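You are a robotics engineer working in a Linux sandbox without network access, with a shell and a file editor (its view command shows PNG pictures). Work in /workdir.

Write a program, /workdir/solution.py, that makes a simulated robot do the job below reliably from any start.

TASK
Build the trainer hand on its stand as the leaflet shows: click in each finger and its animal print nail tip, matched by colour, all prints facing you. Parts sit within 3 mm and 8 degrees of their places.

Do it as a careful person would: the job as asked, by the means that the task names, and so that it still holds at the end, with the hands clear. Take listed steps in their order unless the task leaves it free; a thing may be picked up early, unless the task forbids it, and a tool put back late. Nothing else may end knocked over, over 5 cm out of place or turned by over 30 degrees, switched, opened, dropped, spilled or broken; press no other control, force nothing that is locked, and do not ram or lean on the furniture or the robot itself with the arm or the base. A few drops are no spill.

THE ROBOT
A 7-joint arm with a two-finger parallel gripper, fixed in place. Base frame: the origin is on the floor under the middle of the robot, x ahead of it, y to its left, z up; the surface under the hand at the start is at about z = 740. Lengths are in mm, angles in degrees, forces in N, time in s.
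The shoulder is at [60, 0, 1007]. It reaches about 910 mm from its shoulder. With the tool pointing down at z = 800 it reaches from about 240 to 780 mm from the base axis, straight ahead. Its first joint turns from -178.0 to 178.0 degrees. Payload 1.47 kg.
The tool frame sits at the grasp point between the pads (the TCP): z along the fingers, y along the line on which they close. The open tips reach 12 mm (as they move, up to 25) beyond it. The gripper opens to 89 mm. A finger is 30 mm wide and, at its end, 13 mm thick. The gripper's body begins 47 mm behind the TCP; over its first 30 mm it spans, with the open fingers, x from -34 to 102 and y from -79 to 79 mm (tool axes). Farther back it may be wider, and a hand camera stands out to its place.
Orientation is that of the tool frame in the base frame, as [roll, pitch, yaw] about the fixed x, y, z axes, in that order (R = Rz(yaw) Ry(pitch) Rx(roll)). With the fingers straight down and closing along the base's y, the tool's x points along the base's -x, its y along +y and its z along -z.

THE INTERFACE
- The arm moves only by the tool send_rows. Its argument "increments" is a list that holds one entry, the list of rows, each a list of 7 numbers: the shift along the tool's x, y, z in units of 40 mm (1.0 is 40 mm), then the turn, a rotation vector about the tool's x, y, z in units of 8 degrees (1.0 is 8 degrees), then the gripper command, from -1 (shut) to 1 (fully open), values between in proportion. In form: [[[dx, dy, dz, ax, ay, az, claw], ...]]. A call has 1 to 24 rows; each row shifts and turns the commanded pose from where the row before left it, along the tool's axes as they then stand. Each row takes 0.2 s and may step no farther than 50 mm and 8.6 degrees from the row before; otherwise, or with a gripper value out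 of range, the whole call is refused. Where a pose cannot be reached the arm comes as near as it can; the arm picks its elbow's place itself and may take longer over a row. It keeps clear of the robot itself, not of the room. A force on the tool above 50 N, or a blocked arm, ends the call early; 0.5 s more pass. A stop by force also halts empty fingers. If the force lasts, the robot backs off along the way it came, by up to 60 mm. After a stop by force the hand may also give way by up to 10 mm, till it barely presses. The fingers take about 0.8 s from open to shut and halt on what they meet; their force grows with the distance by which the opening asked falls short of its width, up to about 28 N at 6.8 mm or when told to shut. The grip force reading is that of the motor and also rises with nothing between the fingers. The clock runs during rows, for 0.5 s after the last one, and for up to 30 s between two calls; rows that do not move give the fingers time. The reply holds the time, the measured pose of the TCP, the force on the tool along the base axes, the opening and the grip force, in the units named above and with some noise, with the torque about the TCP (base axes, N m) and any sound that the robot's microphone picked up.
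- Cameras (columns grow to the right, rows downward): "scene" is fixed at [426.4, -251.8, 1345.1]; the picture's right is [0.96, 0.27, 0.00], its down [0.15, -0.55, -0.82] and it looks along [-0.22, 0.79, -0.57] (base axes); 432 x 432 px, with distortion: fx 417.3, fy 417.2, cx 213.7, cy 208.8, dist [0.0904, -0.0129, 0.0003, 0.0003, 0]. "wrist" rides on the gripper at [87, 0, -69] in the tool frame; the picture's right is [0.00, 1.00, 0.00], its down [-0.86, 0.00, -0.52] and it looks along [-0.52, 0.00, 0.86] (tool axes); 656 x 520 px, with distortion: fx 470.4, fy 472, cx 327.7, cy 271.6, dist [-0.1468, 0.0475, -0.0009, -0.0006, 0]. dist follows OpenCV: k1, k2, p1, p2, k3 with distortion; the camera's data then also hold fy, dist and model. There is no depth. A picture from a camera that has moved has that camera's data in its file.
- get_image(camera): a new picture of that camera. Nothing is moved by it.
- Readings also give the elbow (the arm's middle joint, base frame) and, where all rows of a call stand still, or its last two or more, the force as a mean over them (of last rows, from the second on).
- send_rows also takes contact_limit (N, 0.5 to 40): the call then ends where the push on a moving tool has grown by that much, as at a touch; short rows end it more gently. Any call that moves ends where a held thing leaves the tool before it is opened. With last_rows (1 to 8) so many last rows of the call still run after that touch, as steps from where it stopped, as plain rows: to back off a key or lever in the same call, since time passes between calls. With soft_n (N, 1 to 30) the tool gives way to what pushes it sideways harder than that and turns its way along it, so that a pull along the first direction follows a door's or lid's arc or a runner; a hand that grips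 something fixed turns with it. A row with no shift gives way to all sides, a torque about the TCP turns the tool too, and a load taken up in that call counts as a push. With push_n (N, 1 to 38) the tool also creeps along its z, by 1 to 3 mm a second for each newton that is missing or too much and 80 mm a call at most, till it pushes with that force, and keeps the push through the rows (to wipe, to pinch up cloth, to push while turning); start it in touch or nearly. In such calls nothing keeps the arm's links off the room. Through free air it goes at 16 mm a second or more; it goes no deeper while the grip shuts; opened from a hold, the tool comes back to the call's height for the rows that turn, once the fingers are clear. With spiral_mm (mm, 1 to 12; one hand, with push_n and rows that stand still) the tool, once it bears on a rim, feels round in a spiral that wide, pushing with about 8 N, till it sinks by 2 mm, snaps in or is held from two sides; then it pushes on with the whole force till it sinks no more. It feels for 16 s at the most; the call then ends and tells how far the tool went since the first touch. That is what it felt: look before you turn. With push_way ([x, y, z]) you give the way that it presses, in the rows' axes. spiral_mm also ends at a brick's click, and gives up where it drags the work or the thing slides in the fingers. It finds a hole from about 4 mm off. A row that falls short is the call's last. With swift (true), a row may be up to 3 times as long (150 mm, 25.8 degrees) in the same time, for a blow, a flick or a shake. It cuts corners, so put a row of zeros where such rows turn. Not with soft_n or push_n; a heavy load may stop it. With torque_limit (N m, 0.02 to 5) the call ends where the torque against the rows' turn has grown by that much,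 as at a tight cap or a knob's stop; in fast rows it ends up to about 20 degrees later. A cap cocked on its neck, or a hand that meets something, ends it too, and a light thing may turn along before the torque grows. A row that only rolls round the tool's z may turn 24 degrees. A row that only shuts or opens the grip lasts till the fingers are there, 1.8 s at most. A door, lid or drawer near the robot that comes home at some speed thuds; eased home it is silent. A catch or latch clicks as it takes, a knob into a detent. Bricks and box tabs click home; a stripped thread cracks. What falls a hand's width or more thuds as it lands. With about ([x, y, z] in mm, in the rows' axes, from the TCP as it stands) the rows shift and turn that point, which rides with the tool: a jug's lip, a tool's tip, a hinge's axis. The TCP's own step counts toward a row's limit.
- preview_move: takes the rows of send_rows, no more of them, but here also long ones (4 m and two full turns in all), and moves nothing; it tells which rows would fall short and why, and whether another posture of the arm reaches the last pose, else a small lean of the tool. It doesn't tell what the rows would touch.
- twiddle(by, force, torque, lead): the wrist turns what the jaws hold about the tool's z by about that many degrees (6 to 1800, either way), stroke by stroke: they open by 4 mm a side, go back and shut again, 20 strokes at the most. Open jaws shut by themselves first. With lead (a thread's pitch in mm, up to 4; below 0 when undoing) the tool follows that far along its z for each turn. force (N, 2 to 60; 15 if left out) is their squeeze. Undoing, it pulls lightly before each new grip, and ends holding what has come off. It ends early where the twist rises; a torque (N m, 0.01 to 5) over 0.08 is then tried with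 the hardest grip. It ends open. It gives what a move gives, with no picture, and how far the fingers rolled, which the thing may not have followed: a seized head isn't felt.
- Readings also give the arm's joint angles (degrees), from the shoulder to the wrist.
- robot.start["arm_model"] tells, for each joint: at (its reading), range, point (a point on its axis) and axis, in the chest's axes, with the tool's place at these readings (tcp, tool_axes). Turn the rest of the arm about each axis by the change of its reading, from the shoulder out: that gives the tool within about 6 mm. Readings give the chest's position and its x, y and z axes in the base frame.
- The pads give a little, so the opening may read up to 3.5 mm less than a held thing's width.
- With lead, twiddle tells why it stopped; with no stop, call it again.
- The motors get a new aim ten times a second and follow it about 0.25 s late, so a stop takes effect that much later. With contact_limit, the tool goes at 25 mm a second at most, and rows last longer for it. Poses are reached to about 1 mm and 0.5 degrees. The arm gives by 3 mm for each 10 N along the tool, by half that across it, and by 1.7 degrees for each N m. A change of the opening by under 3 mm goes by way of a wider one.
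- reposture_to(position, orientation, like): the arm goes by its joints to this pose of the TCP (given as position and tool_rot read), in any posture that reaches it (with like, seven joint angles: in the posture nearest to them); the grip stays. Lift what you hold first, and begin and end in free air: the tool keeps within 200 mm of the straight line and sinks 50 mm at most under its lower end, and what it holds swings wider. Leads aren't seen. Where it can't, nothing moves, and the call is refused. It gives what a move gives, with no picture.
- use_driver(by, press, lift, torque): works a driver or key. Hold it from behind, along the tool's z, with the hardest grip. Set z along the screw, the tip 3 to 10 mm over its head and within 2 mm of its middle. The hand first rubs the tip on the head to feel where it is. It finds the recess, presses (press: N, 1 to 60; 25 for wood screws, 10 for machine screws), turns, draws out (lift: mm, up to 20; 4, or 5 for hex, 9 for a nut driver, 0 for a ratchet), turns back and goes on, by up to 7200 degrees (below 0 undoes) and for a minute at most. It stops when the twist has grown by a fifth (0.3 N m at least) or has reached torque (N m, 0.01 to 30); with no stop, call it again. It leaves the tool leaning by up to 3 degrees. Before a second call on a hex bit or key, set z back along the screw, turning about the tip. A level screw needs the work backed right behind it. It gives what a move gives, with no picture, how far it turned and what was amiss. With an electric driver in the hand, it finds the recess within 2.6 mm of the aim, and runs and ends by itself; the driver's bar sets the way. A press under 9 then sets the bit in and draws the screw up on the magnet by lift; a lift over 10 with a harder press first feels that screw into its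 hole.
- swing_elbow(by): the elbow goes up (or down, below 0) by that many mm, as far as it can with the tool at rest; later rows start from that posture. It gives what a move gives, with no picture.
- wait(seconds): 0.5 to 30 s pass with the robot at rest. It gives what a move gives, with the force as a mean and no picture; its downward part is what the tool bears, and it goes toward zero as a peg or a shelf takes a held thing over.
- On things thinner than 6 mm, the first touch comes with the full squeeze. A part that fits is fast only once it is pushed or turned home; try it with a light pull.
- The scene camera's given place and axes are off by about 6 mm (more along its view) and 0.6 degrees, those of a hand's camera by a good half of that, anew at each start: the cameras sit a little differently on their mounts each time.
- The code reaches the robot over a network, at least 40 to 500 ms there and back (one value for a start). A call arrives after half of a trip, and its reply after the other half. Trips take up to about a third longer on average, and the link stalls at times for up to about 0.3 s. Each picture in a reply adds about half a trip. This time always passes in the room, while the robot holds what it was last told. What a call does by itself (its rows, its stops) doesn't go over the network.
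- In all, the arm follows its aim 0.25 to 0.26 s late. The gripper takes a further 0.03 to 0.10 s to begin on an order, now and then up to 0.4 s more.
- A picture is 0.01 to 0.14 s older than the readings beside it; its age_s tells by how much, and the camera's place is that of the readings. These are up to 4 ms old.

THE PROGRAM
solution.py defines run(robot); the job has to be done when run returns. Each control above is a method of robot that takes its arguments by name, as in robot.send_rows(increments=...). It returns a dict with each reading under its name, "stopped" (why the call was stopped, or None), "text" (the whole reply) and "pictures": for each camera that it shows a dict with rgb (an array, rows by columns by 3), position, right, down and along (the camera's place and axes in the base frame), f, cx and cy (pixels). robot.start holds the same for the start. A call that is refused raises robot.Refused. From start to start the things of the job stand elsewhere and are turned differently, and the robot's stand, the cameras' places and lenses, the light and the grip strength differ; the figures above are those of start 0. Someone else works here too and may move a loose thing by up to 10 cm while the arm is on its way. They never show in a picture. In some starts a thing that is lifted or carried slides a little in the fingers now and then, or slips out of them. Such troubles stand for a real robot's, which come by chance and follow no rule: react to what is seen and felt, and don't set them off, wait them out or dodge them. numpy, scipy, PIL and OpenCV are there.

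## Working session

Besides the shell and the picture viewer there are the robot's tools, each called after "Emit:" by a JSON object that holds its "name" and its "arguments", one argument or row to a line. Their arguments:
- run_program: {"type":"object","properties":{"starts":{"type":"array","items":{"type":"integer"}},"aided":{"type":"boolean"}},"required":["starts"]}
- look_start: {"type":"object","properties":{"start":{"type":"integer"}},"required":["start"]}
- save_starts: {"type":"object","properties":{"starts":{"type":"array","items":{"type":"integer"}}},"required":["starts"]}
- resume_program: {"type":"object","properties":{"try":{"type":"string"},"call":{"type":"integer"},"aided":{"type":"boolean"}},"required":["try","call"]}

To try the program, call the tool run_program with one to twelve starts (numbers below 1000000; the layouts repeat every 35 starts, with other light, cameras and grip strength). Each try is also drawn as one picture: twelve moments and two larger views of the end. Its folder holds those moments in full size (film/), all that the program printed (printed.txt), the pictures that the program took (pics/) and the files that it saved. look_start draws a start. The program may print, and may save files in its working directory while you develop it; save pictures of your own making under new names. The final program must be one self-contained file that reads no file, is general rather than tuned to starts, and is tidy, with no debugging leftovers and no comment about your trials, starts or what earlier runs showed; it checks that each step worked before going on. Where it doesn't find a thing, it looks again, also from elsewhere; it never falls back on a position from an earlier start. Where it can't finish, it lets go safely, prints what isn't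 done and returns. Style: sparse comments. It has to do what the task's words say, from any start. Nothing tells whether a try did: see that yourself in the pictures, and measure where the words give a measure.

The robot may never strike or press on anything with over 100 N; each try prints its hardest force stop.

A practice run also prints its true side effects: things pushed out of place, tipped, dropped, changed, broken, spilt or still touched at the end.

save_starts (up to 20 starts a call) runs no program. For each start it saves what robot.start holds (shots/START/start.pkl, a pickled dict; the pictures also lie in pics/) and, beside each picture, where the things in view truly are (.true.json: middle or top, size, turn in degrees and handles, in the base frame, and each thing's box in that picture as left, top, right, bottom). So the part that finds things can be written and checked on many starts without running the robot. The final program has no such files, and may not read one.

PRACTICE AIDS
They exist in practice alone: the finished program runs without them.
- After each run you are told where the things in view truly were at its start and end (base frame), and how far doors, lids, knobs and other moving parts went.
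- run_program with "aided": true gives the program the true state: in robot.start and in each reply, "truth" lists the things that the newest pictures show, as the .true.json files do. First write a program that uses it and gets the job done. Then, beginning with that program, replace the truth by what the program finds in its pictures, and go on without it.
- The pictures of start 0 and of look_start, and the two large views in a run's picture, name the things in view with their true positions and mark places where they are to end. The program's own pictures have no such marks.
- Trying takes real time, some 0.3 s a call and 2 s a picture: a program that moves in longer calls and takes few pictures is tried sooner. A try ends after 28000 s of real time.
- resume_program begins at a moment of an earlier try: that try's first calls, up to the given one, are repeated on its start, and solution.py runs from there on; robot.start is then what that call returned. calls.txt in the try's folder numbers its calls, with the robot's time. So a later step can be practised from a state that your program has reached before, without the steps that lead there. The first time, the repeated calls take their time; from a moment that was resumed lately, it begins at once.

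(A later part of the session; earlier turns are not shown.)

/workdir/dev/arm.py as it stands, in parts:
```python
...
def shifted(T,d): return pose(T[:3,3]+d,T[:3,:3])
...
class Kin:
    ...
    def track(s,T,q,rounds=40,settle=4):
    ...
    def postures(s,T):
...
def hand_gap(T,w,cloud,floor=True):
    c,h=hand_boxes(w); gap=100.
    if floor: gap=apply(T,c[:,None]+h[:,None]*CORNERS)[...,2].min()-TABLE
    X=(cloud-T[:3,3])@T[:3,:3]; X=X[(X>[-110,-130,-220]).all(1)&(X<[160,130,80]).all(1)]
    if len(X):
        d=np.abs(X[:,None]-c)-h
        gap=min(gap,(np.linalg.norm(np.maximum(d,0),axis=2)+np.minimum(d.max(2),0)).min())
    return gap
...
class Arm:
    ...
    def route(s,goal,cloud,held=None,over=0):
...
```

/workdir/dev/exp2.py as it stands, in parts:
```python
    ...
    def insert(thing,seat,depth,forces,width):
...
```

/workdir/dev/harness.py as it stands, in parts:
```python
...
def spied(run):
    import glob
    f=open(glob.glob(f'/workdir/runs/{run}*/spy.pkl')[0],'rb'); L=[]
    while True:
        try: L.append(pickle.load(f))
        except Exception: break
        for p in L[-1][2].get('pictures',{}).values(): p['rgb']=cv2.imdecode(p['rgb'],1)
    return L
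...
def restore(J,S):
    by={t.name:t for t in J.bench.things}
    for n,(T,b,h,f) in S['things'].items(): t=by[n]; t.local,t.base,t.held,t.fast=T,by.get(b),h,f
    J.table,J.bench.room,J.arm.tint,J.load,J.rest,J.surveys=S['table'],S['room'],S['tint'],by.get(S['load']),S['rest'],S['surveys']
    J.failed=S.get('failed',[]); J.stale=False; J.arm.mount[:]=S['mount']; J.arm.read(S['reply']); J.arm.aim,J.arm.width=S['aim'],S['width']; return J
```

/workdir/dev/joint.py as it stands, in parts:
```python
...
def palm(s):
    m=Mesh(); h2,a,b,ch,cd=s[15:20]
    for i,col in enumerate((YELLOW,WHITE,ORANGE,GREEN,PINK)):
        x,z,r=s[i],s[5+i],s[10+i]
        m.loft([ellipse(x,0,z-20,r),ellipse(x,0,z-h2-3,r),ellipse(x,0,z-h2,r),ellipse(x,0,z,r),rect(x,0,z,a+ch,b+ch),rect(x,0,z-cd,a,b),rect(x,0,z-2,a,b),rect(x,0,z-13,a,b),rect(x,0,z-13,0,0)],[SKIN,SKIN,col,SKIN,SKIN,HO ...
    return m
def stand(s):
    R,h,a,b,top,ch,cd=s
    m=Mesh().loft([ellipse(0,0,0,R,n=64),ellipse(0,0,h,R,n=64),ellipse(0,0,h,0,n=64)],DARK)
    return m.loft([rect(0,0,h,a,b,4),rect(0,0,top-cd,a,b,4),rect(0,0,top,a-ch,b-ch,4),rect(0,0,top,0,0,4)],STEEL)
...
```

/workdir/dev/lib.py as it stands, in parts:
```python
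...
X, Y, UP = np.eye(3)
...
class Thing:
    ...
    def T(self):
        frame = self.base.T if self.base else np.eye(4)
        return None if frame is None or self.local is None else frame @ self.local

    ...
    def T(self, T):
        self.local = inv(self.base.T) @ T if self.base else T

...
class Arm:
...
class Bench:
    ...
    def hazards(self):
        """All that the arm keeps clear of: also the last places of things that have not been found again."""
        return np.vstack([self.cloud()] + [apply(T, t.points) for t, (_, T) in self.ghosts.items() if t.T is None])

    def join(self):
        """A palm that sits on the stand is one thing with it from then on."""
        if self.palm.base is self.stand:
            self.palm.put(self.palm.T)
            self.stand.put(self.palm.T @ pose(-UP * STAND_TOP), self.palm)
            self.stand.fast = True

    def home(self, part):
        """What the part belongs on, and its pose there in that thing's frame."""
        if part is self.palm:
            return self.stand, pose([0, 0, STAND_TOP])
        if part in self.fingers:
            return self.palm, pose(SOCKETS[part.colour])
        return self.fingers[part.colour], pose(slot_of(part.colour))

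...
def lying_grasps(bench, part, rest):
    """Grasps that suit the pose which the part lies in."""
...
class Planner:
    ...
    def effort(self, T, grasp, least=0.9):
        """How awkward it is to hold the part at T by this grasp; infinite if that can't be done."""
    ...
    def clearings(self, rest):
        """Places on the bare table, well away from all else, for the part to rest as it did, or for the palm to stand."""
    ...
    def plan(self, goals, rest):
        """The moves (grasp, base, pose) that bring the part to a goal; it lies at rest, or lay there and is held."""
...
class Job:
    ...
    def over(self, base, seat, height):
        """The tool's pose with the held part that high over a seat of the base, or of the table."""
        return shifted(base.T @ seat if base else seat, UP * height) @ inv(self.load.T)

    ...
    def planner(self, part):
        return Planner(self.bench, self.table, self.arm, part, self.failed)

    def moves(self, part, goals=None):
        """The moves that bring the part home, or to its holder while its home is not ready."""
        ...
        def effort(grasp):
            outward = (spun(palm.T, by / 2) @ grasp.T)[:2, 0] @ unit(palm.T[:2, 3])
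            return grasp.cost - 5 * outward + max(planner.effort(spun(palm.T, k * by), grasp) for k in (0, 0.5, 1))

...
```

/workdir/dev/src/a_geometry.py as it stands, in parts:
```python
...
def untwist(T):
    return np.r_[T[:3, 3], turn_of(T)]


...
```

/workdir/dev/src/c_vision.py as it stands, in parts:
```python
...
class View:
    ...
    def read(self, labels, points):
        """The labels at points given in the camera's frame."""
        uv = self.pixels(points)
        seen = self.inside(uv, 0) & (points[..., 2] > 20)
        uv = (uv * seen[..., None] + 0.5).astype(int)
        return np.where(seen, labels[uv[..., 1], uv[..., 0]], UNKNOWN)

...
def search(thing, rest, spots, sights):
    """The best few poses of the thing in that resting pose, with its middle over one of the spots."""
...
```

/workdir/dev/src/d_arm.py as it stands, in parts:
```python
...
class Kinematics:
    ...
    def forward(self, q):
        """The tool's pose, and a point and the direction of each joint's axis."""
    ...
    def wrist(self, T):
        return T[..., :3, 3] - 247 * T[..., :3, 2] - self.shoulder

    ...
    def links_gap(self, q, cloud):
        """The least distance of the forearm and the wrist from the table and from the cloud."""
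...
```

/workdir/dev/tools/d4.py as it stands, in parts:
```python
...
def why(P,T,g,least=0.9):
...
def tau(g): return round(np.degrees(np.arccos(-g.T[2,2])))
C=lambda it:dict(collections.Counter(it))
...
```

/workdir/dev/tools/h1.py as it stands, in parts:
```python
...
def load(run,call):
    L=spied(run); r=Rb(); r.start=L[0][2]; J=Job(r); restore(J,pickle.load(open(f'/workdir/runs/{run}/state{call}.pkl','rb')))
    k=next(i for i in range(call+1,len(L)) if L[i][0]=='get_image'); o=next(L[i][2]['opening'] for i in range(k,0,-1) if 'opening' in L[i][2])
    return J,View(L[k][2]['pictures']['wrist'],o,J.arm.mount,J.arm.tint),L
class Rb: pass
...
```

```bash
cd /workdir/dev; W=170 /tmp/lg 020_start113 | head -70
```

```text
1:SURVEY @0s call 0
 locate stand [296 371 761], -19, [-0.00 -0.00 1.00], None
 locate holder [359 542 750], -45, [-0.00 0.00 1.00], None
 locate tip holder [501 332 750], -62, [-0.00 -0.00 1.00], None
 locate palm [229 489 802], 46, [0.00 0.00 1.00], None
 locate thumb [145 375 751], 157, [-0.05 0.99 -0.11], None
 locate middle [327 574 790], -45, [-0.00 0.01 1.00], finger holder
 locate ring [421 480 788], -44, [-0.00 0.00 1.00], finger holder
 locate little [444 558 750], -86, [-0.02 1.00 -0.02], None
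 locate index [344 465 750], 62, [0.02 1.00 -0.07], None
 locate leopardN [518 302 771], -62, [0.00 -0.00 1.00], tip holder
 locate tigerN [535 271 771], -63, [-0.00 -0.01 1.00], tip holder
 locate snakeN [501 333 771], -62, [0.00 -0.00 1.00], tip holder
 locate cheetahN [485 364 771], -61, [-0.00 -0.00 1.00], tip holder
 locate zebraN [467 395 771], -63, [0.00 0.00 1.00], tip holder
 shut_in [] 6s
 plan palm [stand t0 w23 c0.0] 0.3s
20:TAKE palm @50s call 16
 plan palm [stand t0 w23 c0.0] 0.1s
  dz0.2 67s p[239.1, 499.2, 857.8] o25.2 
25:PLACE palm stand @69s call 25
26: !! TROUBLE the palm slipped out 71s p[242.1, 494.2, 931.8] o0.0 stopped: the held thing left the tool; the commanded pose is now the measured one
27:SURVEY @74s call 29
 locate palm [199 631 756], -26, [0.01 -0.99 -0.10], None
 shut_in [] 3s
 plan palm [] 0.1s
40:SURVEY @105s call 43
 shut_in [] 4s
 plan palm [] 0.1s
53:SURVEY @127s call 56
 shut_in [] 7s
 plan palm [] 0.4s
66:SURVEY @151s call 69
 shut_in [] 5s
 plan palm [] 0.2s
79:SURVEY @178s call 82
 shut_in [] 5s
 plan palm [] 0.1s
92:SURVEY @202s call 95
 shut_in [] 4s
 plan palm [] 0.2s
105:SURVEY @228s call 108
116:END real 342s cpu 108s
```

```bash
cd /workdir/dev; cat > /tmp/e1.py <<'E'
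import sys; sys.path.insert(0,'/tmp')
from h1 import *
from d4 import why,tau,C
r=Rb(); r.start=pickle.load(open('/workdir/shots/8/start.pkl','rb'))
L=spied('020_start113'); r.start=L[0][2]
J=Job(r); restore(J,pickle.load(open('/workdir/runs/020_start113/state43.pkl','rb')))
B=J.bench; p=B.palm; P=J.planner(p)
print(p.T)
G=lying_grasps(B,p,p.T)
print(len(G))
goal=B.stand.T@B.home(p)[1]
cl=P.clearings(p.T)
for g in G:
    print(tau(g),'w%.0f'%g.width,'z%.0f'%g.T[2,3],g.T[:3,2].round(2),'c%.1f'%g.cost,why(P,p.T,g),'|',why(P,goal,g),'|',C(why(P,T,g) for _,T in cl if T[2,2]>.9))
E
/tmp/py /tmp/e1.py
```

```text
[[  0.9   -0.03   0.44 185.13]
 [ -0.44  -0.1    0.89 568.92]
 [  0.01  -0.99  -0.1  762.73]
 [  0.     0.     0.     1.  ]]
18
96 w68 z13 [-0.01  0.99  0.1 ] c0.0 ok | up | {'up': 48}
76 w68 z17 [-0.01  0.97 -0.25] c0.0 ok | low8 | {'jawlow': 28, 'reach': 20}
116 w68 z9 [-0.01  0.9   0.43] c0.0 ok | up | {'up': 48}
66 w67 z16 [-0.01  0.91 -0.41] c0.0 noposture | low8 | {'jawlow': 28, 'reach': 20}
126 w70 z10 [-0.01  0.81  0.58] c0.0 ok | up | {'up': 48}
56 w66 z16 [-0.01  0.83 -0.56] c0.0 reach | low8 | {'jawlow': 29, 'reach': 19}
136 w68 z10 [-0.01  0.7   0.72] c0.0 ok | up | {'up': 48}
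46 w68 z16 [-0.01  0.72 -0.7 ] c0.0 reach | low8 | {'jawlow': 30, 'reach': 18}
38 w71 z15 [-0.01  0.61 -0.79] c0.0 reach | hit stand b0 | {'jawlow': 32, 'reach': 16}
96 w68 z13 [-0.01  0.99  0.1 ] c0.0 ok | up | {'up': 48}
116 w68 z9 [-0.01  0.9   0.43] c0.0 ok | up | {'up': 48}
76 w68 z17 [-0.01  0.97 -0.25] c0.0 ok | low10 | {'jawlow': 28, 'reach': 20}
126 w70 z10 [-0.01  0.81  0.58] c0.0 ok | up | {'up': 48}
66 w67 z16 [-0.01  0.91 -0.41] c0.0 noposture | hit stand b0 | {'jawlow': 28, 'reach': 20}
136 w68 z10 [-0.01  0.7   0.72] c0.0 ok | up | {'up': 48}
56 w66 z16 [-0.01  0.83 -0.56] c0.0 reach | hit stand b0 | {'jawlow': 29, 'reach': 19}
146 w66 z10 [-0.01  0.56  0.83] c0.0 ok | up | {'up': 48}
154 w67 z10 [-0.01  0.44  0.9 ] c0.0 ok | up | {'up': 48}
```

```bash
cd /workdir/dev; grep -c "" ../runs/020_start134/out.txt; grep -n -E "TROUBLE|PUT_DOWN|REFUSED" ../runs/020_start134/out.txt | cut -c1-150 | sed -E 's/ f\[.*//' | head -50; grep REFUSED ../runs/020_start134/printed.txt | sort | uniq -c | head
```

```text
602
61:PUT_DOWN little finger @143s call 71
64:  !! TROUBLE the little finger was put down where the arm was 149s p[547.2, 445.9, 816.3]
407:  !! TROUBLE the arm did not get there 1005s p[117.7, 563.4, 962.5]
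409:  !! TROUBLE the arm did not get there 1007s p[117.9, 565.0, 1012.9]
411:  !! TROUBLE the arm did not get there 1010s p[116.9, 564.3, 1062.5]
413:  !! TROUBLE the arm did not get there 1010s p[116.9, 564.3, 1062.5]
415:  !! TROUBLE the arm did not get there 1010s p[116.9, 564.3, 1062.5]
417:  !! TROUBLE the arm did not get there 1010s p[116.9, 564.3, 1062.5]
419:  !! TROUBLE the arm did not get there 1010s p[116.9, 564.3, 1062.5]
421:  !! TROUBLE the arm did not get there 1010s p[116.9, 564.3, 1062.5]
423:  !! TROUBLE the arm did not get there 1010s p[116.9, 564.3, 1062.5]
425:  !! TROUBLE the arm did not get there 1010s p[116.9, 564.3, 1062.5]
427:  !! TROUBLE the arm did not get there 1010s p[116.9, 564.3, 1062.5]
429:  !! TROUBLE the arm did not get there 1010s p[116.9, 564.3, 1062.5]
430:PUT_DOWN index finger @1010s call 643
448:  !! TROUBLE the middle finger did not go in 1071s p[328.0, 465.1, 963.7]
454:  !! TROUBLE the middle finger does not sit well in the jaws 1079s p[325.5, 468.0, 995.4]
464:  !! TROUBLE the finger holder was not met where it was seen 1097s p[464.4, 577.1, 828.4]
476:  !! TROUBLE the finger holder was not met where it was seen 1131s p[495.2, 544.6, 828.6]
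488:  !! TROUBLE the finger holder was not met where it was seen 1173s p[461.8, 575.6, 830.8]
500:  !! TROUBLE the finger holder was not met where it was seen 1212s p[491.1, 541.1, 829.4]
     12 REFUSED reposture_to it found no way there; nothing moved
```

```bash
cd /workdir/dev; W=150 /tmp/lg 020_start134 1 110 | grep -v locate; echo ...; W=150 /tmp/lg 020_start134 398 520 | grep -v locate | grep -v "did not get"
```

```text
1:SURVEY @0s call 0
 shut_in [thumb, little] 8s
 plan thumb [finger holder t44 w18 c0.0] 1.1s
20:TAKE thumb @45s call 16
 see#3 thumb 0.79 d[-0.1 0.7 0.3] r[2.5 0.6 -9.8] 
 plan thumb [finger holder t46 w18 c0.0] 0.7s
  dz-0.2 68s p[374.5, 356.3, 768.8] o16.7 
25:PLACE thumb holder @70s call 27
 see#4 thumb 0.55 d[-0.9 -0.3 0.3] r[-2.0 0.7 2.0] held
 cl3 dz2.7 85s p[427.8, 588.1, 801.2] o16.7 stop6 the force on the
 see#6 thumb 0.70 d[1.3 0 0] r[0.7 0.5 6.5] 
 shut_in [little] 2s
 plan little [] 0.4s
 plan little [] 0.6s
 plan little [] 0.4s
 plan little [] 0.5s
 plan little [] 0.6s
 plan little [table t68 w20 c0.3, finger holder t37 w18 c0.0] 1.7s
 plan middle [finger holder t15 w18 c2.5] 0.2s
39:TAKE middle @88s call 39
 plan middle [finger holder t15 w18 c2.5] 0.1s
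  dz0.4 106s p[396.3, 642.3, 829.7] o17.6 
44:PLACE middle holder @108s call 49
 cl3 dz5.2 115s p[363.6, 674.3, 829.3] o17.6 stop2 the force on the
 shut_in [little] 3s
 plan little [table t68 w20 c0.3, finger holder t37 w18 c0.0] 1.2s
53:TAKE little @118s call 58
 plan little [table t66 w20 c0.3, finger holder t45 w18 c0.0] 0.8s
  dz0.4 134s p[434.1, 699.1, 771.3] o17.5 
58:PLACE little @136s call 67
 see#12 little 0.66 d[1.3 -0.4 -0.5] r[1.2 1.7 -5.6] held
 plan little [] 0.5s
61:PUT_DOWN little @143s call 71
 plan little [] 0.5s
 cl3 dz31.2 146s p[546.7, 445.8, 771.2] o17.5 stop4 the force on the
64: !! TROUBLE the little was put down where the arm was 149s p[547.2, 445.9, 816.3] o39.8 
65:SURVEY @152s call 77
 see#12 index 0.94 d[-0.2 0 0.6] r[0.4 -0.2 5.3] 
 shut_in [] 7s
 plan palm [stand t0 w23 c0.0] 0.3s
78:TAKE palm @172s call 91
 plan palm [stand t0 w23 c0.0] 0.1s
  dz-0.2 192s p[218.4, 611.4, 858.0] o25.1 
83:PLACE palm stand @193s call 100
 cl3 dz4.2 206s p[332.6, 461.4, 875.8] o25.1 stop10 the force on the
 plan thumb [palm t0 w11 c0.0] 0.1s
90:TAKE thumb @208s call 111
 plan thumb [palm t0 w11 c0.0] 0.1s
  dz1.0 219s p[436.7, 604.9, 821.5] o10.5 
95:PLACE thumb palm @220s call 119
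 cl3 dz3.5 232s p[290.0, 517.9, 904.5] o10.5 stop6 the force on the, heard: snap
 plan index [table t92 w18 c0.3, palm t28 w18 c0.0] 0.8s
103:TAKE index @235s call 128
 see#23 index 0.82 d[0.6 0.2 -1.0] r[-0.4 0 8.4] 
 plan index [table t92 w18 c0.3, palm t31 w18 c0.0] 1.0s
  dz0.2 252s p[414.2, 521.3, 767.2] o18.3 
108:PLACE index @253s call 137
...
 plan index [table t62 w18 c0.0, finger holder t30 w18 c0.0, palm t0 w11 c0.0] 1.4s
399:TAKE index @982s call 627
 see#117 index 0.88 d[-0.3 -0.4 0.3] r[-0.7 -0.4 -8.8] 
 plan index [finger holder t35 w18 c0.0, palm t0 w11 c0.0] 0.9s
 plan index [finger holder t36 w18 c0.0, palm t0 w11 c0.0] 0.5s
  dz0.0 1001s p[116.7, 565.5, 767.9] o16.7 
406:PLACE index holder @1002s call 638
408:PLACE index holder @1007s call 641
410:PLACE index holder @1010s call 643
412:PLACE index holder @1010s call 643
414:PLACE index holder @1010s call 643
416:PLACE index holder @1010s call 643
418:PLACE index holder @1010s call 643
420:PLACE index holder @1010s call 643
422:PLACE index holder @1010s call 643
424:PLACE index holder @1010s call 643
426:PLACE index holder @1010s call 643
428:PLACE index holder @1010s call 643
430:PUT_DOWN index @1010s call 643
431:PLACE index @1010s call 643
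 cl3 dz1.6 1034s p[116.5, 572.8, 767.6] o16.7 stop2 the force on the
 plan middle [palm t30 w17 c3.0] 0.4s
437:TAKE middle @1037s call 653
 plan middle [palm t30 w17 c3.0] 0.1s
  dz-0.2 1056s p[372.7, 671.1, 828.1] o16.5 
442:PLACE middle palm @1058s call 668
 see#122 middle 0.51 d[0.2 0 5.0] r[0.3 5.5 1.3] held
 cl3 dz6.2 1069s p[328.0, 465.6, 963.7] o16.5 stop4 the force on the
 cl8 dz6.2 1071s p[328.0, 465.1, 963.7] o16.5 stop5 the force on the
448: !! TROUBLE the middle did not go in 1071s p[328.0, 465.1, 963.7] o16.5 stop5 the force on the
449:PLACE middle palm @1073s call 677
 see#124 middle 0.55 d[1.5 0.9 4.5] r[1.4 8.1 2.3] held
452:PLACE middle palm @1074s call 679
 see#126 middle 0.28 d[0.9 0 0.2] r[0.1 1.6 0.2] held
454: !! TROUBLE the middle does not sit well in the jaws 1079s p[325.5, 468.0, 995.4] o16.5 
455:PLACE middle holder @1083s call 683
 see#127 middle 0.61 d[-5.8 -0.7 -4.7] r[-1.7 -13.4 -0.9] held
458:PLACE middle holder @1087s call 686
 see#129 middle 0.51 d[0.9 0 -1.1] r[0.1 -0.3 -0.6] held
 cl3 dz2.1 1097s p[464.4, 577.1, 828.4] o16.5 
464: !! TROUBLE the holder was not met where it was seen 1097s p[464.4, 577.1, 828.4] o16.5 
465:SURVEY middle @1099s call 694
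470:PLACE middle holder @1113s call 705
 see#131 middle 0.55 d[-0.7 0.4 0.5] r[0.6 -0.2 0.3] held
476: !! TROUBLE the holder was not met where it was seen 1131s p[495.2, 544.6, 828.6] o16.5 
477:SURVEY middle @1133s call 714
482:PLACE middle holder @1147s call 725
 see#133 middle 0.61 d[-2.2 -0.4 2.1] r[-0.5 1.1 0.1] held
488: !! TROUBLE the holder was not met where it was seen 1173s p[461.8, 575.6, 830.8] o16.5 
489:SURVEY middle @1175s call 736
494:PLACE middle holder @1190s call 747
 see#135 middle 0.53 d[0.8 0.2 -1.1] r[0.2 -0.9 0.1] held
500: !! TROUBLE the holder was not met where it was seen 1212s p[491.1, 541.1, 829.4] o16.5 
501:SURVEY middle @1214s call 760
506:PLACE middle palm @1228s call 771
 see#137 middle 0.49 d[0.3 0 -0.6] r[0 -0.3 -0.2] held
 see#140 middle 0.75 d[0.4 -0.4 0.1] r[-0.7 0.4 -5.8] 
 plan middle [palm t0 w11 c0.2] 0.5s
514:TAKE middle @1256s call 780
 plan middle [palm t0 w11 c0.2] 0.5s
  dz-0.1 1270s p[324.0, 475.3, 965.1] o10.6 
 cl3 dz2.4 1271s p[323.7, 475.8, 965.3] o10.6 stop1 the force on the
```

```bash
cd /workdir/dev; ALL=1 W=150 /tmp/lg 020_start134 108 140; ALL=1 W=150 /tmp/lg 020_start134 436 464;  /tmp/om 4 020_start134:120,122,124,126,127,129,131,137
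```

```text
108:PLACE index @253s call 137
 see#24 index 0.80 d[-0.6 -0.1 0.2] r[0.1 1.0 1.8] held
 cl3 dz0.2 261s p[156.6, 540.5, 772.2] o18.2 
 cl3 dz0.7 263s p[156.7, 540.8, 766.7] o18.2 
 cl3 dz4.8 264s p[156.7, 540.7, 766.8] o18.2 stop2 the force on the
 see#25 index 0.87 d[0.5 -0.8 0.3] r[0.1 0.3 1.6] 
 plan index [palm t31 w18 c0.0] 0.6s
115:TAKE index @267s call 146
 see#26 index 0.93 d[-0.3 0 0.3] r[0.1 0 -0.1] 
 plan index [palm t31 w18 c0.0] 0.6s
 cl3 dz0 281s p[143.1, 540.7, 768.1] o38.0 
  dz0.3 284s p[143.2, 541.0, 767.4] o17.2 
120:PLACE index palm @285s call 159
 see#27 index 0.60 d[-1.7 0.6 2.8] r[1.7 -1.7 -3.3] held
 see#28 palm 0.75 d[0.1 -0.2 -0.2] r[0.2 -0.2 -0.1] 
123:PLACE index @292s call 164
 see#29 index 0.75 d[0.4 0.1 -0.6] r[-0.4 0.3 0.3] held
 cl3 dz-0.3 304s p[142.4, 542.1, 774.8] o17.2 
 cl3 dz0.6 308s p[141.9, 542.9, 769.7] o17.2 
 cl3 dz3.3 309s p[141.8, 542.9, 768.4] o17.2 stop2 the force on the
 see#30 index 0.93 d[-0.9 -0.2 1.5] r[0.1 -0.3 1.1] 
 plan index [palm t34 w17 c0.0] 0.6s
130:TAKE index @312s call 178
 see#31 index 0.90 d[-0.3 -0.1 0.5] r[-0.1 0 -0.9] 
 plan index [palm t34 w18 c0.0] 0.5s
 cl3 dz-0.3 320s p[141.4, 541.9, 768.6] o37.7 
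  dz-0.2 322s p[141.2, 541.9, 767.7] o17.0 
135:PLACE index palm @324s call 185
 see#32 index 0.64 d[-1.9 0.8 2.4] r[0.7 -1.6 -2.0] held
 see#33 palm 0.72 d[0.1 0.1 0] r[0 0 0.0] 
138:PLACE index @331s call 190
 see#34 index 0.77 d[0.3 0.1 -0.5] r[0.8 0 -0.8] held
 cl3 dz0.1 342s p[142.4, 542.7, 776.0] o17.0 
 plan middle [palm t30 w17 c3.0] 0.4s
437:TAKE middle @1037s call 653
 see#121 middle 0.99 d[0 0.2 0.2] r[-0.2 0.8 -0.5] 
 plan middle [palm t30 w17 c3.0] 0.1s
 cl3 dz-0.4 1051s p[372.8, 670.8, 828.9] o37.5 
  dz-0.2 1056s p[372.7, 671.1, 828.1] o16.5 
442:PLACE middle palm @1058s call 668
 see#122 middle 0.51 d[0.2 0 5.0] r[0.3 5.5 1.3] held
 see#123 palm 0.70 d[-0.3 0 0.1] r[0 -0.2 0.2] 
 cl3 dz0.8 1066s p[327.5, 465.6, 971.3] o16.5 
 cl3 dz6.2 1069s p[328.0, 465.6, 963.7] o16.5 stop4 the force on the
 cl8 dz6.2 1071s p[328.0, 465.1, 963.7] o16.5 stop5 the force on the
448: !! TROUBLE the middle did not go in 1071s p[328.0, 465.1, 963.7] o16.5 stop5 the force on the
449:PLACE middle palm @1073s call 677
 see#124 middle 0.55 d[1.5 0.9 4.5] r[1.4 8.1 2.3] held
 see#125 palm 0.73 d[0.2 0.4 0.1] r[-0.1 0 -0.4] 
452:PLACE middle palm @1074s call 679
 see#126 middle 0.28 d[0.9 0 0.2] r[0.1 1.6 0.2] held
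454: !! TROUBLE the middle does not sit well in the jaws 1079s p[325.5, 468.0, 995.4] o16.5 
455:PLACE middle holder @1083s call 683
 see#127 middle 0.61 d[-5.8 -0.7 -4.7] r[-1.7 -13.4 -0.9] held
 see#128 holder 0.94 d[-1.2 -1.3 -0.1] r[0.1 0 -0.1] 
458:PLACE middle holder @1087s call 686
 see#129 middle 0.51 d[0.9 0 -1.1] r[0.1 -0.3 -0.6] held
 see#130 holder 0.77 d[0 -0.3 0.5] r[0 0 -0.2] 
 cl3 dz1.6 1093s p[465.4, 576.2, 850.9] o16.5 
 cl3 dz0.3 1096s p[464.3, 576.9, 830.6] o16.5 
 cl3 dz2.1 1097s p[464.4, 577.1, 828.4] o16.5 
464: !! TROUBLE the holder was not met where it was seen 1097s p[464.4, 577.1, 828.4] o16.5 
```

View /tmp/m.jpg

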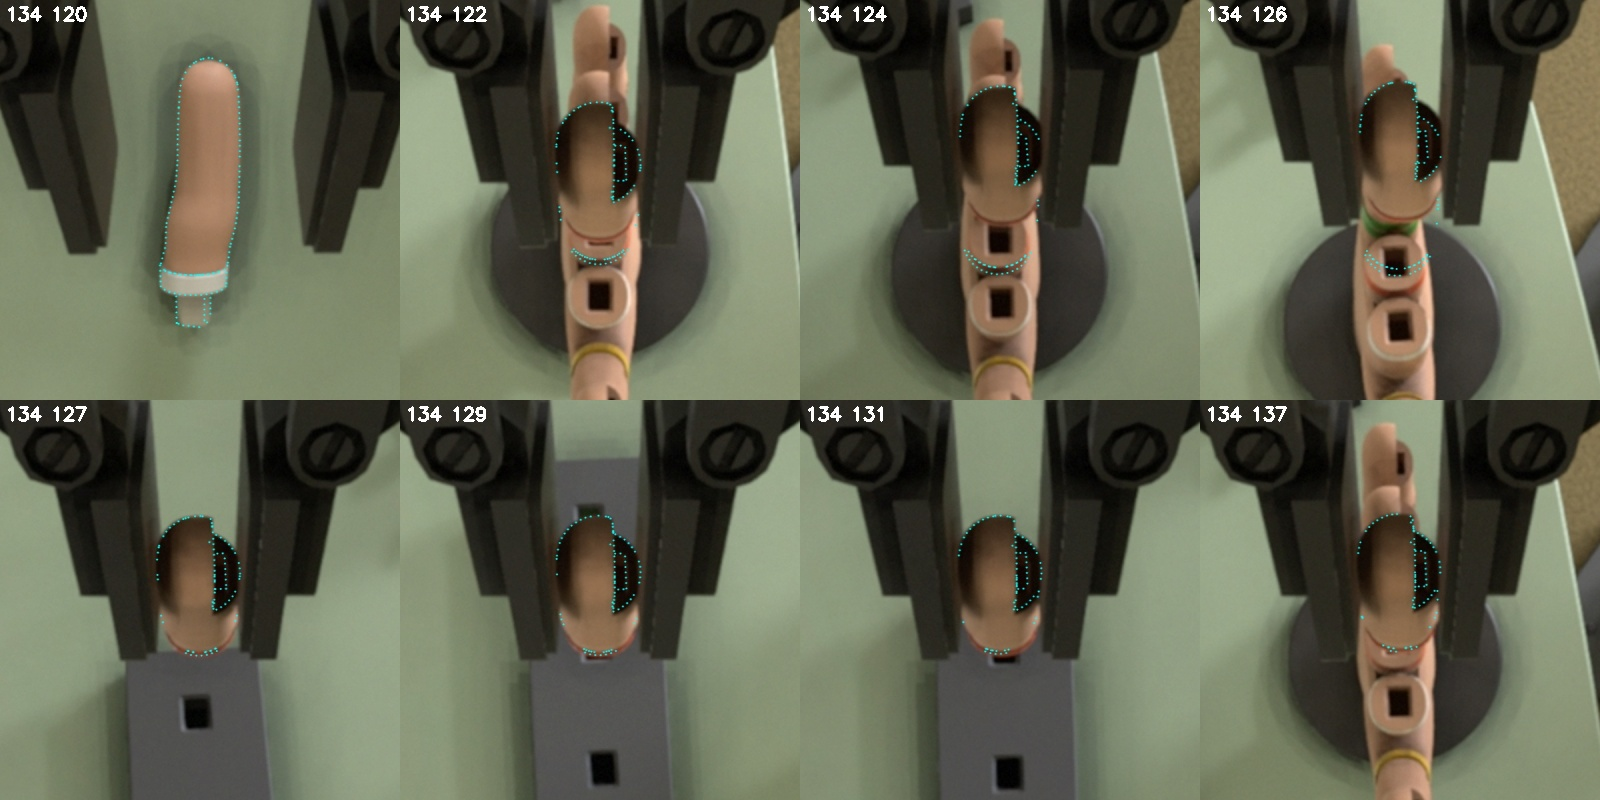

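```bash
cd /workdir/dev; ls ../runs/020_start134 | grep -v -E "^o[0-9]|^state" ; cat > /tmp/e2.py <<'E'
import sys; sys.path.insert(0,'/tmp')
from h1 import *
from d4 import why,tau,C
r=Rb(); r.start=pickle.load(open('/workdir/shots/29/start.pkl','rb'))
for c in (159,164,185,190):
    J=Job(r); restore(J,pickle.load(open('/workdir/runs/020_start134/state%d.pkl'%c,'rb')))
    B=J.bench; p=J.load; P=J.planner(p); g=p.held
    goal=B.palm.T@B.home(p)[1]
    tool=goal@g.T
    print(c,tau(g),untwist(g.T),why(P,goal,g,0.1),P.effort(goal,g,.1),norm(P.kin.wrist(tool)),norm(P.kin.wrist(shifted(tool,UP*45))),[round(hand_gap(shifted(tool,UP*h),g.width+7,P.cloud),1) for h in (0,20,45,70,100,130)])
J=Job(r); restore(J,pickle.load(open('/workdir/runs/020_start134/state638.pkl','rb')))
B=J.bench; p=J.load
m=J.moves(p); g,b,T=m[0]
for c in (638,641,643):
    J=Job(r); restore(J,pickle.load(open('/workdir/runs/020_start134/state%d.pkl'%c,'rb'))); p=J.load;B=J.bench
    g,b,T=J.moves(p)[0]; goal=J.over(b,inv(b.T)@T,38)
    legs=J.arm.route(goal,B.hazards(),p)
    print(c,np.degrees(J.arm.q),J.arm.aim[:3,3])
    for T,q in legs: print('   ',T[:3,3],T[:3,2],None if q is None else np.degrees(q))
E
/tmp/py /tmp/e2.py
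```

```text
bench1.pkl
bench2.pkl
bench3.pkl
bench4.pkl
bench5.pkl
bench6.pkl
calls.txt
film.png
out.txt
printed.txt
solution.py
159 31 [  1.56  19.18  60.03 128.    92.47 -36.16] ok 0.05198846938193791 683.1412638071145 693.9011590872688 [np.float64(27.9), np.float64(40.0), np.float64(40.0), np.float64(40.0), np.float64(40.0), np.float64(40.0)]
164 34 [  1.66  23.36  60.73 123.71  95.4  -38.51] above inf 693.6098811521002 703.9599168326765 [np.float64(29.0), np.float64(40.0), np.float64(40.0), np.float64(40.0), np.float64(40.0), np.float64(40.0)]
185 34 [  1.8   19.5   60.14 126.12  90.57 -39.18] ok 0.06904437191712293 690.2188432798255 700.4366582944067 [np.float64(28.0), np.float64(40.0), np.float64(40.0), np.float64(40.0), np.float64(40.0), np.float64(40.0)]
190 36 [  2.15  23.13  60.62 123.65  92.85 -40.92] above inf 697.1197952214961 707.0831691247329 [np.float64(28.6), np.float64(40.0), np.float64(40.0), np.float64(40.0), np.float64(40.0), np.float64(40.0)]
638 [ 69.   36.3  12.7 139.7  -5.3 -52.1  -8.2] [116.88 565.09 812.87]
    [116.88 565.09 962.87] [ 0.02  0.85 -0.53] None
    [487.99 530.38 962.87] [ 0.29  0.52 -0.81] [ 44.94  21.33   6.39 105.35  12.18  17.95 158.98]
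    [487.99 530.38 856.02] [ 0.29  0.52 -0.81] None
641 [ 54.8   0.   20.1 140.5 -34.5 -21.4  25. ] [ 117.9  565.  1012.9]
    [487.99 530.38 956.02] [ 0.29  0.52 -0.81] [ 44.74  21.89   6.67 105.75  12.31  16.99 158.74]
    [487.99 530.38 856.02] [ 0.29  0.52 -0.81] None
643 [ 57.3  -2.5  12.2 125.2 -91.1 -16.9  81. ] [ 116.9  564.3 1062.5]
    [487.99 530.38 886.02] [ 0.29  0.52 -0.81] [ 42.37  28.77   9.89 108.36  12.71   7.59 156.7 ]
    [487.99 530.38 856.02] [ 0.29  0.52 -0.81] None
```

```bash
cd /workdir/dev; cat > exp7.py <<'E'
from harness import *
def run(robot):
    A=Arm(robot); k=A.kin
    print(k.low*57.3,k.high*57.3)
    def to(qd,like=True,name=''):
        q=np.radians(qd); T=k.forward(q)[0]
        o=dict(position=T[:3,3].tolist(),orientation=Rotation.from_matrix(T[:3,:3]).as_euler('xyz',degrees=True).tolist())
        if like: o['like']=list(map(float,qd))
        try: A.read(robot.reposture_to(**o)); print(name,'ok',T[:3,3].round(),np.round(qd),'->',np.degrees(A.q).round(),A.reply['clock']); return True
        except robot.Refused as e: print(name,'REF',T[:3,3].round(),np.round(qd),str(e)[:60]); return False
    home=np.degrees(A.q)
    a=np.array([57.3,-2.5,12.2,125.2,-91.1,-16.9,81.]); b=np.array([42.37,20,9.89,108.36,12.71,16,156.7])
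    def to_a():
        c=np.degrees(A.q)
        if not to(a,name='a'):
            for t in (.25,.5,.75,1): to(c+(a-c)*t,name=' a%.2f'%t)
    to_a()
    if not to(b,name='b'):
        if to(b,False,'b free'): to_a()
        for t in (.25,.5,.75,1): to(a+(b-a)*t,name='t%.2f'%t)
    a=np.array([54.8,0,20.1,140.5,-34.5,-21.4,25]); b=np.array([44.74,12,6.67,105.75,12.31,26,158.74])
    to_a()
    if not to(b,name='b'):
        for t in (.25,.5,.75,1): to(a+(b-a)*t,name='t%.2f'%t)
E
cat > /workdir/solution.py <<'E'
import sys; sys.path.insert(0,'/workdir/dev')
from exp7 import run
E
grep -n -i "refus" /workdir/runs/020_start111/calls.txt /workdir/runs/020_start134/calls.txt /workdir/runs/019_start74/calls.txt | head -5 | cut -c1-400; sed -n '640,646p' /workdir/runs/020_start134/calls.txt | cut -c1-300
cat >> /tmp/e2.py <<'E'
J=Job(r); restore(J,pickle.load(open('/workdir/runs/020_start134/state164.pkl','rb')))
B=J.bench; p=J.load; P=J.planner(p); g=p.held; tool=B.palm.T@B.home(p)[1]@g.T
for q in P.kin.postures(tool): print(np.degrees(q),P.kin.links_gap(q,P.cloud),[P.kin.track(shifted(tool,UP*45),q,n,1) for n in (12,40)])
E
/tmp/py /tmp/e2.py | tail -2
```

```text
640 1006.1 s send_rows
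641 1006.9 s send_rows
642 1009.0 s send_rows
643 1010.0 s send_rows
644 1027.4 s send_rows
645 1027.4 s get_image
646 1029.4 s send_rows
    [487.99 530.38 856.02] [ 0.29  0.52 -0.81] None
[ 51.78  51.97   4.28  45.4   15.11 110.91  32.38] 100 [None, None]
```

Emit:
{"name": "run_program", "arguments": {
  "starts": [134],
  "aided": true
}}

```text
start 134: the program ran to its end; ended at 15 s after 4 calls; force stops 0; side effects: none; picture: runs/021_start134/film.png
truly, at the start (base frame, mm): hand stand middle [332.0, 462.0, 761.0], turned -49.0 degrees; trainer palm middle [207.0, 621.0, 802.0], turned -36.0 degrees; trainer thumb middle [392.0, 337.0, 749.0], turned -124.0 degrees; leopard nail tip middle [553.0, 302.0, 771.0], turned -32.0 degrees; trainer index finger middle [436.0, 519.0, 750.0], turned -92.0 degrees; zebra nail tip middle [464.0, 358.0, 771.0], turned -32.0 degrees; trainer middle finger middle [399.0, 645.0, 789.0], turned -45.0 degrees; tiger nail tip middle [583.0, 283.0, 771.0], turned -32.0 degrees; trainer ring finger middle [493.0, 551.0, 786.0], turned -45.0 degrees; snake nail tip middle [523.0, 320.0, 771.0], turned -32.0 degrees; trainer little finger middle [433.0, 696.0, 749.0], turned -12.0 degrees; cheetah nail tip middle [494.0, 339.0, 771.0], turned -32.0 degrees; tip holder middle [524.0, 321.0, 750.0], turned -32.0 degrees
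truly, at the end (base frame, mm): hand stand middle [332.0, 462.0, 761.0], turned -49.0 degrees; trainer palm middle [207.0, 621.0, 802.0], turned -36.0 degrees; trainer thumb middle [392.0, 337.0, 749.0], turned -124.0 degrees; leopard nail tip middle [553.0, 302.0, 771.0], turned -32.0 degrees; trainer index finger middle [436.0, 519.0, 750.0], turned -92.0 degrees; zebra nail tip middle [464.0, 358.0, 771.0], turned -32.0 degrees; trainer middle finger middle [399.0, 645.0, 789.0], turned -45.0 degrees; tiger nail tip middle [583.0, 283.0, 771.0], turned -32.0 degrees; trainer ring finger middle [493.0, 551.0, 786.0], turned -45.0 degrees; snake nail tip middle [523.0, 320.0, 771.0], turned -32.0 degrees; trainer little finger middle [433.0, 696.0, 749.0], turned -12.0 degrees; cheetah nail tip middle [494.0, 339.0, 771.0], turned -32.0 degrees; finger holder middle [430.0, 614.0, 750.0], turned -45.0 degrees; tip holder middle [524.0, 321.0, 750.0], turned -32.0 degrees; trainer hand leaflet middle [569.0, 835.0, 873.0], turned -40.0 degrees
[-171.01 -112.01 -171.01   30.   -171.01  -91.01 -171.01] [171.01 114.01 171.01 160.01 171.01 174.01 171.01]
a ok [ 117.  564. 1062.] [ 57.  -2.  12. 125. -91. -17.  81.] -> [ 55.  -3.  14. 125. -91. -17.  81.] 5.1
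b ok [475. 528. 959.] [ 42.  20.  10. 108.  13.  16. 157.] -> [ 42.  20.  11. 108.  12.  16. 157.] 7.9
a ok [ 118.  565. 1013.] [ 55.   0.  20. 140. -34. -21.  25.] -> [ 64.  -0.  11. 141. -34. -21.  25.] 11.2
b ok [ 466.  519. 1040.] [ 45.  12.   7. 106.  12.  26. 159.] -> [ 47.  12.   5. 106.  13.  26. 159.] 14.6
```

```bash
cd /workdir/dev; cp -r src /tmp/src_020; ALL=1 W=190 /tmp/lg 020_start109 | grep -v locate | grep -n -B12 -A8 spiral | cut -d: -f2- | cut -d- -f2- | head -90
```

```text
 shut_in [thumb, index] 17s
 plan thumb [finger holder t44 w18 c0.0] 0.9s
TAKE thumb @152s call 59
 see#11 thumb 0.82 d[-0.2 0.8 -0.2] r[-1.1 0.2 -11.2] 
 plan thumb [finger holder t39 w18 c0.0] 0.9s
 cl3 dz0.1 179s p[11.9, 640.5, 769.8] o37.8 
  dz0.2 186s p[10.9, 639.9, 768.9] o16.8 
PLACE thumb holder @188s call 74
 see#12 thumb 0.67 d[-3.3 1.4 0.1] r[0.3 -3.3 -1.0] held
 see#13 holder 0.98 d[1.4 1.5 -0.6] r[-0.5 0 0.2] 
 cl3 dz0.9 200s p[309.2, 620.9, 818.7] o16.8 
 cl3 dz12.8 207s p[308.7, 621.8, 811.6] o16.8 stop4 the force on the
7.8 223s p[308.5, 619.7, 803.8] o16.8 stop8 it sank and bear, the tool went since the first touch: [0.0, -1.9, -7.7]
 1 dz0.3 224s p[308.6, 619.9, 804.1] o16.8 
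 !! TROUBLE the thumb did not go in 224s p[308.6, 619.9, 804.1] o16.8 
PLACE thumb holder @226s call 89
 see#14 thumb 0.64 d[-4.4 0.6 0.4] r[-9.8 -4.5 0.1] held
 see#15 holder 0.99 d[3.5 10.4 -0.1] r[0.2 -0.1 9.9] 
PLACE thumb holder @229s call 91
 see#16 thumb 0.71 d[-0.7 -0.1 0.3] r[-5.1 0.5 3.2] held
 see#17 holder 0.97 d[-0.3 -0.1 0] r[-0.2 0.1 0] 
-
 see#73 middle 0.79 d[0.2 0.3 0.1] r[0.4 0.3 1.0] 
 plan leopardN [thumb t12 w4 c0.8] 0.4s
TAKE leopardN @684s call 373
 see#74 leopardN 0.80 d[-0.6 -0.2 -0.1] r[-0.2 0.1 0] 
 plan leopardN [thumb t12 w4 c0.8] 0.3s
 cl3 dz-1.4 695s p[472.3, 336.1, 803.5] o22.9 
  dz0.2 699s p[473.9, 334.3, 804.1] o2.9 
PLACE leopardN thumb @701s call 384
 see#75 palm 0.66 d[1.0 -0.7 0.1] r[0 0.1 0.4] 
 see#76 thumb 0.72 d[0 0.1 0.1] r[-1.4 0 1.3] 
 cl3 dz0.6 713s p[205.6, 541.3, 929.5] o2.9 
 cl3 dz8.1 718s p[205.4, 540.9, 924.0] o2.9 stop3 the force on the
7.9 722s p[201.9, 542.8, 916.1] o2.9 stop8 it sank and bear, the tool went since the first touch: [-2.5, 0.2, -6.8]
1.0 723s p[201.9, 545.5, 915.1] o2.9 
 1 dz1.0 725s p[201.4, 543.0, 916.1] o2.9 heard: snap
 see#77 palm 0.74 d[0 0.1 0] r[0.1 0 -0.9] 
 see#78 thumb 0.70 d[-0.1 -0.3 0.2] r[1.5 0.4 -2.3] 
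 see#79 leopardN 0.64 d[0.1 -0.4 0.2] r[-0.7 -1.2 -1.9] 
 plan cheetahN [little t0 w3 c0.0] 0.3s
TAKE cheetahN @728s call 398
 see#80 cheetahN 0.90 d[-1.0 -0.5 0] r[0.2 -0.1 0.3] 
 plan cheetahN [little t0 w3 c0.0] 0.2s
 cl3 dz0.9 744s p[436.1, 388.6, 806.3] o23.8 
  dz0.6 750s p[436.9, 389.1, 805.0] o2.8 
PLACE cheetahN little @752s call 412
 see#81 palm 0.61 d[-1.7 1.2 -0.1] r[0 -0.4 -0.6] 
 see#82 little 0.81 d[0 0.2 -0.2] r[0.3 -0.3 -0.7] 
 cl3 dz0.6 763s p[295.3, 470.6, 964.1] o2.8 
 cl3 dz9.1 770s p[293.2, 470.8, 959.6] o2.2 stop3 the force on the
2.0 772s p[293.6, 470.3, 957.6] o2.9 stop8 it sank and bear, the tool went since the first touch: [-0.2, -0.5, -1.6]
3.7 774s p[295.2, 472.1, 953.9] o2.9 
 1 dz0.0 775s p[293.8, 471.1, 953.9] o2.9 
 snap
 see#83 palm 0.75 d[0.1 -0.2 0] r[0 0.0 -0.6] 
 see#84 little 0.68 d[-0.2 -0.2 0] r[-1.0 -0.1 -1.1] 
 see#85 cheetahN 0.68 d[-1.1 0.7 0.2] r[-0.3 -0.3 3.3] 
 plan zebraN [index t0 w3 c0.0] 0.4s
TAKE zebraN @781s call 431
 see#86 zebraN 0.92 d[-1.5 -0.7 -0.1] r[0.2 -0.5 -0.2] 
 plan zebraN [index t0 w3 c0.0] 0.2s
 cl3 dz-0.7 800s p[414.6, 418.7, 804.7] o22.7 
  dz-0.1 807s p[416.5, 418.4, 804.3] o3.0 
PLACE zebraN index @808s call 447
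 see#87 palm 0.74 d[1.0 -0.3 0] r[0.1 0.3 -0.1] 
 see#88 index 0.82 d[0.1 -0.1 0] r[0 0.1 -0.1] 
 cl3 dz-0.1 818s p[234.9, 517.8, 980.6] o3.0 
 cl3 dz9.2 825s p[233.8, 517.9, 976.9] o3.0 stop4 the force on the
7.0 828s p[233.3, 519.3, 969.9] o3.0 stop8 it sank and bear, the tool went since the first touch: [-0.2, 0.1, -6.5], heard: snap
 1 dz0.0 830s p[233.2, 519.5, 969.9] o3.0 
 see#89 palm 0.75 d[-0.2 -0.1 0.2] r[-0.1 0 0.5] 
 see#90 index 0.81 d[-0.1 0 0.0] r[-0.2 0.3 0.7] 
 see#91 zebraN 0.90 d[0.1 -0.2 0] r[-0.9 -0.3 0.2] 
 plan snakeN [ring t0 w3 c0.0] 0.4s
TAKE snakeN @833s call 461
 see#92 snakeN 0.87 d[-1.8 -1.8 0] r[0.4 0.2 3.2] 
 plan snakeN [ring t0 w3 c0.0] 0.2s
 cl3 dz-1.3 852s p[455.5, 358.4, 804.0] o22.7 
  dz0.1 854s p[455.7, 358.5, 804.4] o2.9 
PLACE snakeN ring @856s call 473
 see#93 palm 0.75 d[-0.5 0.3 -0.1] r[0 -0.3 -0.1] 
 see#94 ring 0.84 d[0 0.2 0.1] r[0.4 0 -0.6] 
 cl3 dz-0.6 865s p[274.3, 486.8, 982.1] o2.9 
 cl3 dz7.6 872s p[271.9, 488.0, 977.3] o2.9 stop4 the force on the
5.3 875s p[272.9, 487.4, 972.0] o2.9 stop8 it sank and bear, the tool went since the first touch: [0.3, -0.5, -5.0], heard: snap
 1 dz0.0 876s p[273.0, 487.4, 972.0] o2.9 
 see#95 palm 0.74 d[-0.1 -0.1 0] r[0 0 0] 
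 see#96 ring 0.68 d[-0.1 0 -0.2] r[-0.5 0 -1.0] 
 see#97 snakeN 0.75 d[-0.3 0 0] r[-0.9 0.2 2.0] 
```

```bash
cd /workdir/dev; cat > /tmp/ins.py <<'E'
import re,sys,glob
for pat in sys.argv[1:]:
  for f in sorted(glob.glob('/workdir/runs/%s*/out.txt'%pat)):
    L=open(f).read().split('\n'); plan=''; out=[]
    i=0
    while i<len(L):
        l=L[i]
        m=re.match(r" plan (.*?) \['(.*?) (t\d+ w\d+)",l)
        if m: plan=m.group(3)
        m=re.match(r'PLACE (.*?) (finger holder|palm) @',l)
        if m and 'nail' not in l and int(plan.split('w')[1])>14 and m.group(1)!='palm':
            s='%s>%s %s:'%(m.group(1)[:3],m.group(2)[:1].upper(),plan)
            i+=1
            while i<len(L) and not re.match(r'[A-Z]| plan| shut',L[i]):
                k=L[i]
                a=re.search(r"\{'(contact_limit|push_n)': ([\d.]+)(, 'spiral)?.*? dz(-?[\d.]+)",k)
                if a: s+=' %s%s%s=%s%s'%(a.group(1)[0],a.group(2),'S'*bool(a.group(3)),a.group(4),'!'*('stopped' in k))
                if 'TROUBLE' in k: s+=' TR'
                a=re.search(r'see#(\d+) .*? ([\d.]+) d(\[.*?\]) r(\[.*?\]) held',k)
                if a: s+=' #%s %s'%(a.group(1),a.group(2))
                i+=1
            if '=' in s: out.append(s)
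            continue
        i+=1
    print(f.split('/')[3]); print('\n'.join('   '+o for o in out))
E
/tmp/py /tmp/ins.py 018 019 020
```

```text
018_start14
   thu>P t45 w18: #8 0.71 c3=0.9 c3=0.3
   lit>P t45 w18: #22 0.66 c3=-0.1 c3=6.4! p1.5=0.3 TR
   lit>P t33 w18: #27 0.57 c3=-0.8 c3=-0.0
018_start5
   thu>P t40 w18: #15 0.65 c3=0.6 c3=0.4
   lit>P t59 w18: #29 0.72 c3=-0.3 c3=0.2
018_start8
   thu>P t42 w18: #12 0.67 c3=-0.3 c3=-0.8
   lit>P t58 w18: #29 0.72 c3=-0.5 c3=-0.8
   rin>F t24 w18: #52 0.70 c3=-0.5 c3=2.9!
019_start101
   thu>P t57 w19: #10 0.65 c3=0.8 c3=8.0! c8=7.0! TR
   thu>P t57 w19: #12 0.66 c3=0.4 c3=8.8! c8=6.7! TR
   thu>P t57 w19: #14 0.59 c3=-1.1 c3=5.1! c8=-0.1
   ind>P t60 w18: #27 0.66 c3=0.5 c3=-0.7
   lit>P t69 w18: #35 0.65 c3=-0.6 c3=6.4! c8=1.3
019_start74
   thu>F t32 w18: #18 0.75 c3=0.9 c3=14.0! p8S=-11.3 p1=0.3
   ind>P t28 w18: #31 0.77 c3=0.1 c3=-1.6
   lit>P t49 w18: #41 0.73 c3=-1.0 c3=-0.4
019_start76
   thu>P t7 w18: #14 0.66 c3=-1.0 c3=-0.0
   ind>F t33 w18: #35 0.76 c3=-0.2 c3=11.1! p8=-11.3 p1=0.1
019_start78
   thu>P t32 w19: #8 0.67 c3=-0.2 c3=7.0! c8=3.8 TR
   thu>P t32 w19: #10 0.69 c3=-3.9 c3=7.5! c8=6.4! TR
   thu>P t32 w19: #12 0.71 c3=0.2 c3=-0.5
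   ind>P t60 w18: #25 0.67 c3=-0.3 c3=-0.4
   lit>P t51 w18: #38 0.74 c3=-1.1 c3=6.3! c8=0.6
019_start99
   mid>F t15 w18: #4 0.74 c3=1.1 c3=1.3 c3=5.3!
   ind>P t30 w18: #18 0.70 c3=-0.5 c3=-0.1
   lit>P t30 w18: #27 0.71 c3=1.5 c3=-0.0
   mid>P t30 w17: #38 0.51 c3=-0.0 c3=-0.4
   thu>F t35 w18: #56 0.77 c3=11.1 c3=34.7! TR
   thu>P t71 w21: #66 0.62 c3=-0.1 c3=8.5! c8=-0.9
020_start109
   thu>F t39 w18: #12 0.67 c3=0.9 c3=12.8! p8S=-7.8! p1=0.3 TR
   thu>F t39 w18: #18 0.75 c3=1.3 c3=2.8!
   ind>P t27 w18: #40 0.74 c3=0.2 c3=0.7
   lit>P t48 w18: #52 0.69 c3=0.5 c3=8.5! c8=-0.4
   mid>P t15 w17: #66 0.54 c3=-0.9 c3=0.8
020_start111
   ind>F t59 w18: #20 0.72 c3=0.4 c3=2.9!
020_start113

020_start134
   thu>F t46 w18: #4 0.55 c3=-0.3 c3=2.7!
   mid>F t15 w18: #8 0.70 c3=0.6 c3=1.2 c3=5.2!
   lit>P t30 w18: #104 0.82 c3=0.0 c3=0.9
   mid>P t30 w17: #122 0.51 c3=0.8 c3=6.2! c8=6.2! TR
   mid>F t30 w17: #129 0.51 c3=1.6 c3=0.3 c3=2.1 TR
   mid>F t30 w17: #131 0.55 c3=0.1 c3=0.1 c3=1.5 TR
   mid>F t30 w17: #133 0.61 c3=-0.3 c3=-0.1 c3=0.5 TR
   mid>F t30 w17: #135 0.53 c3=-0.1 c3=-0.5 c3=0.5 TR
   mid>P t30 w17: #137 0.49 c3=-0.1 c3=-0.6
```

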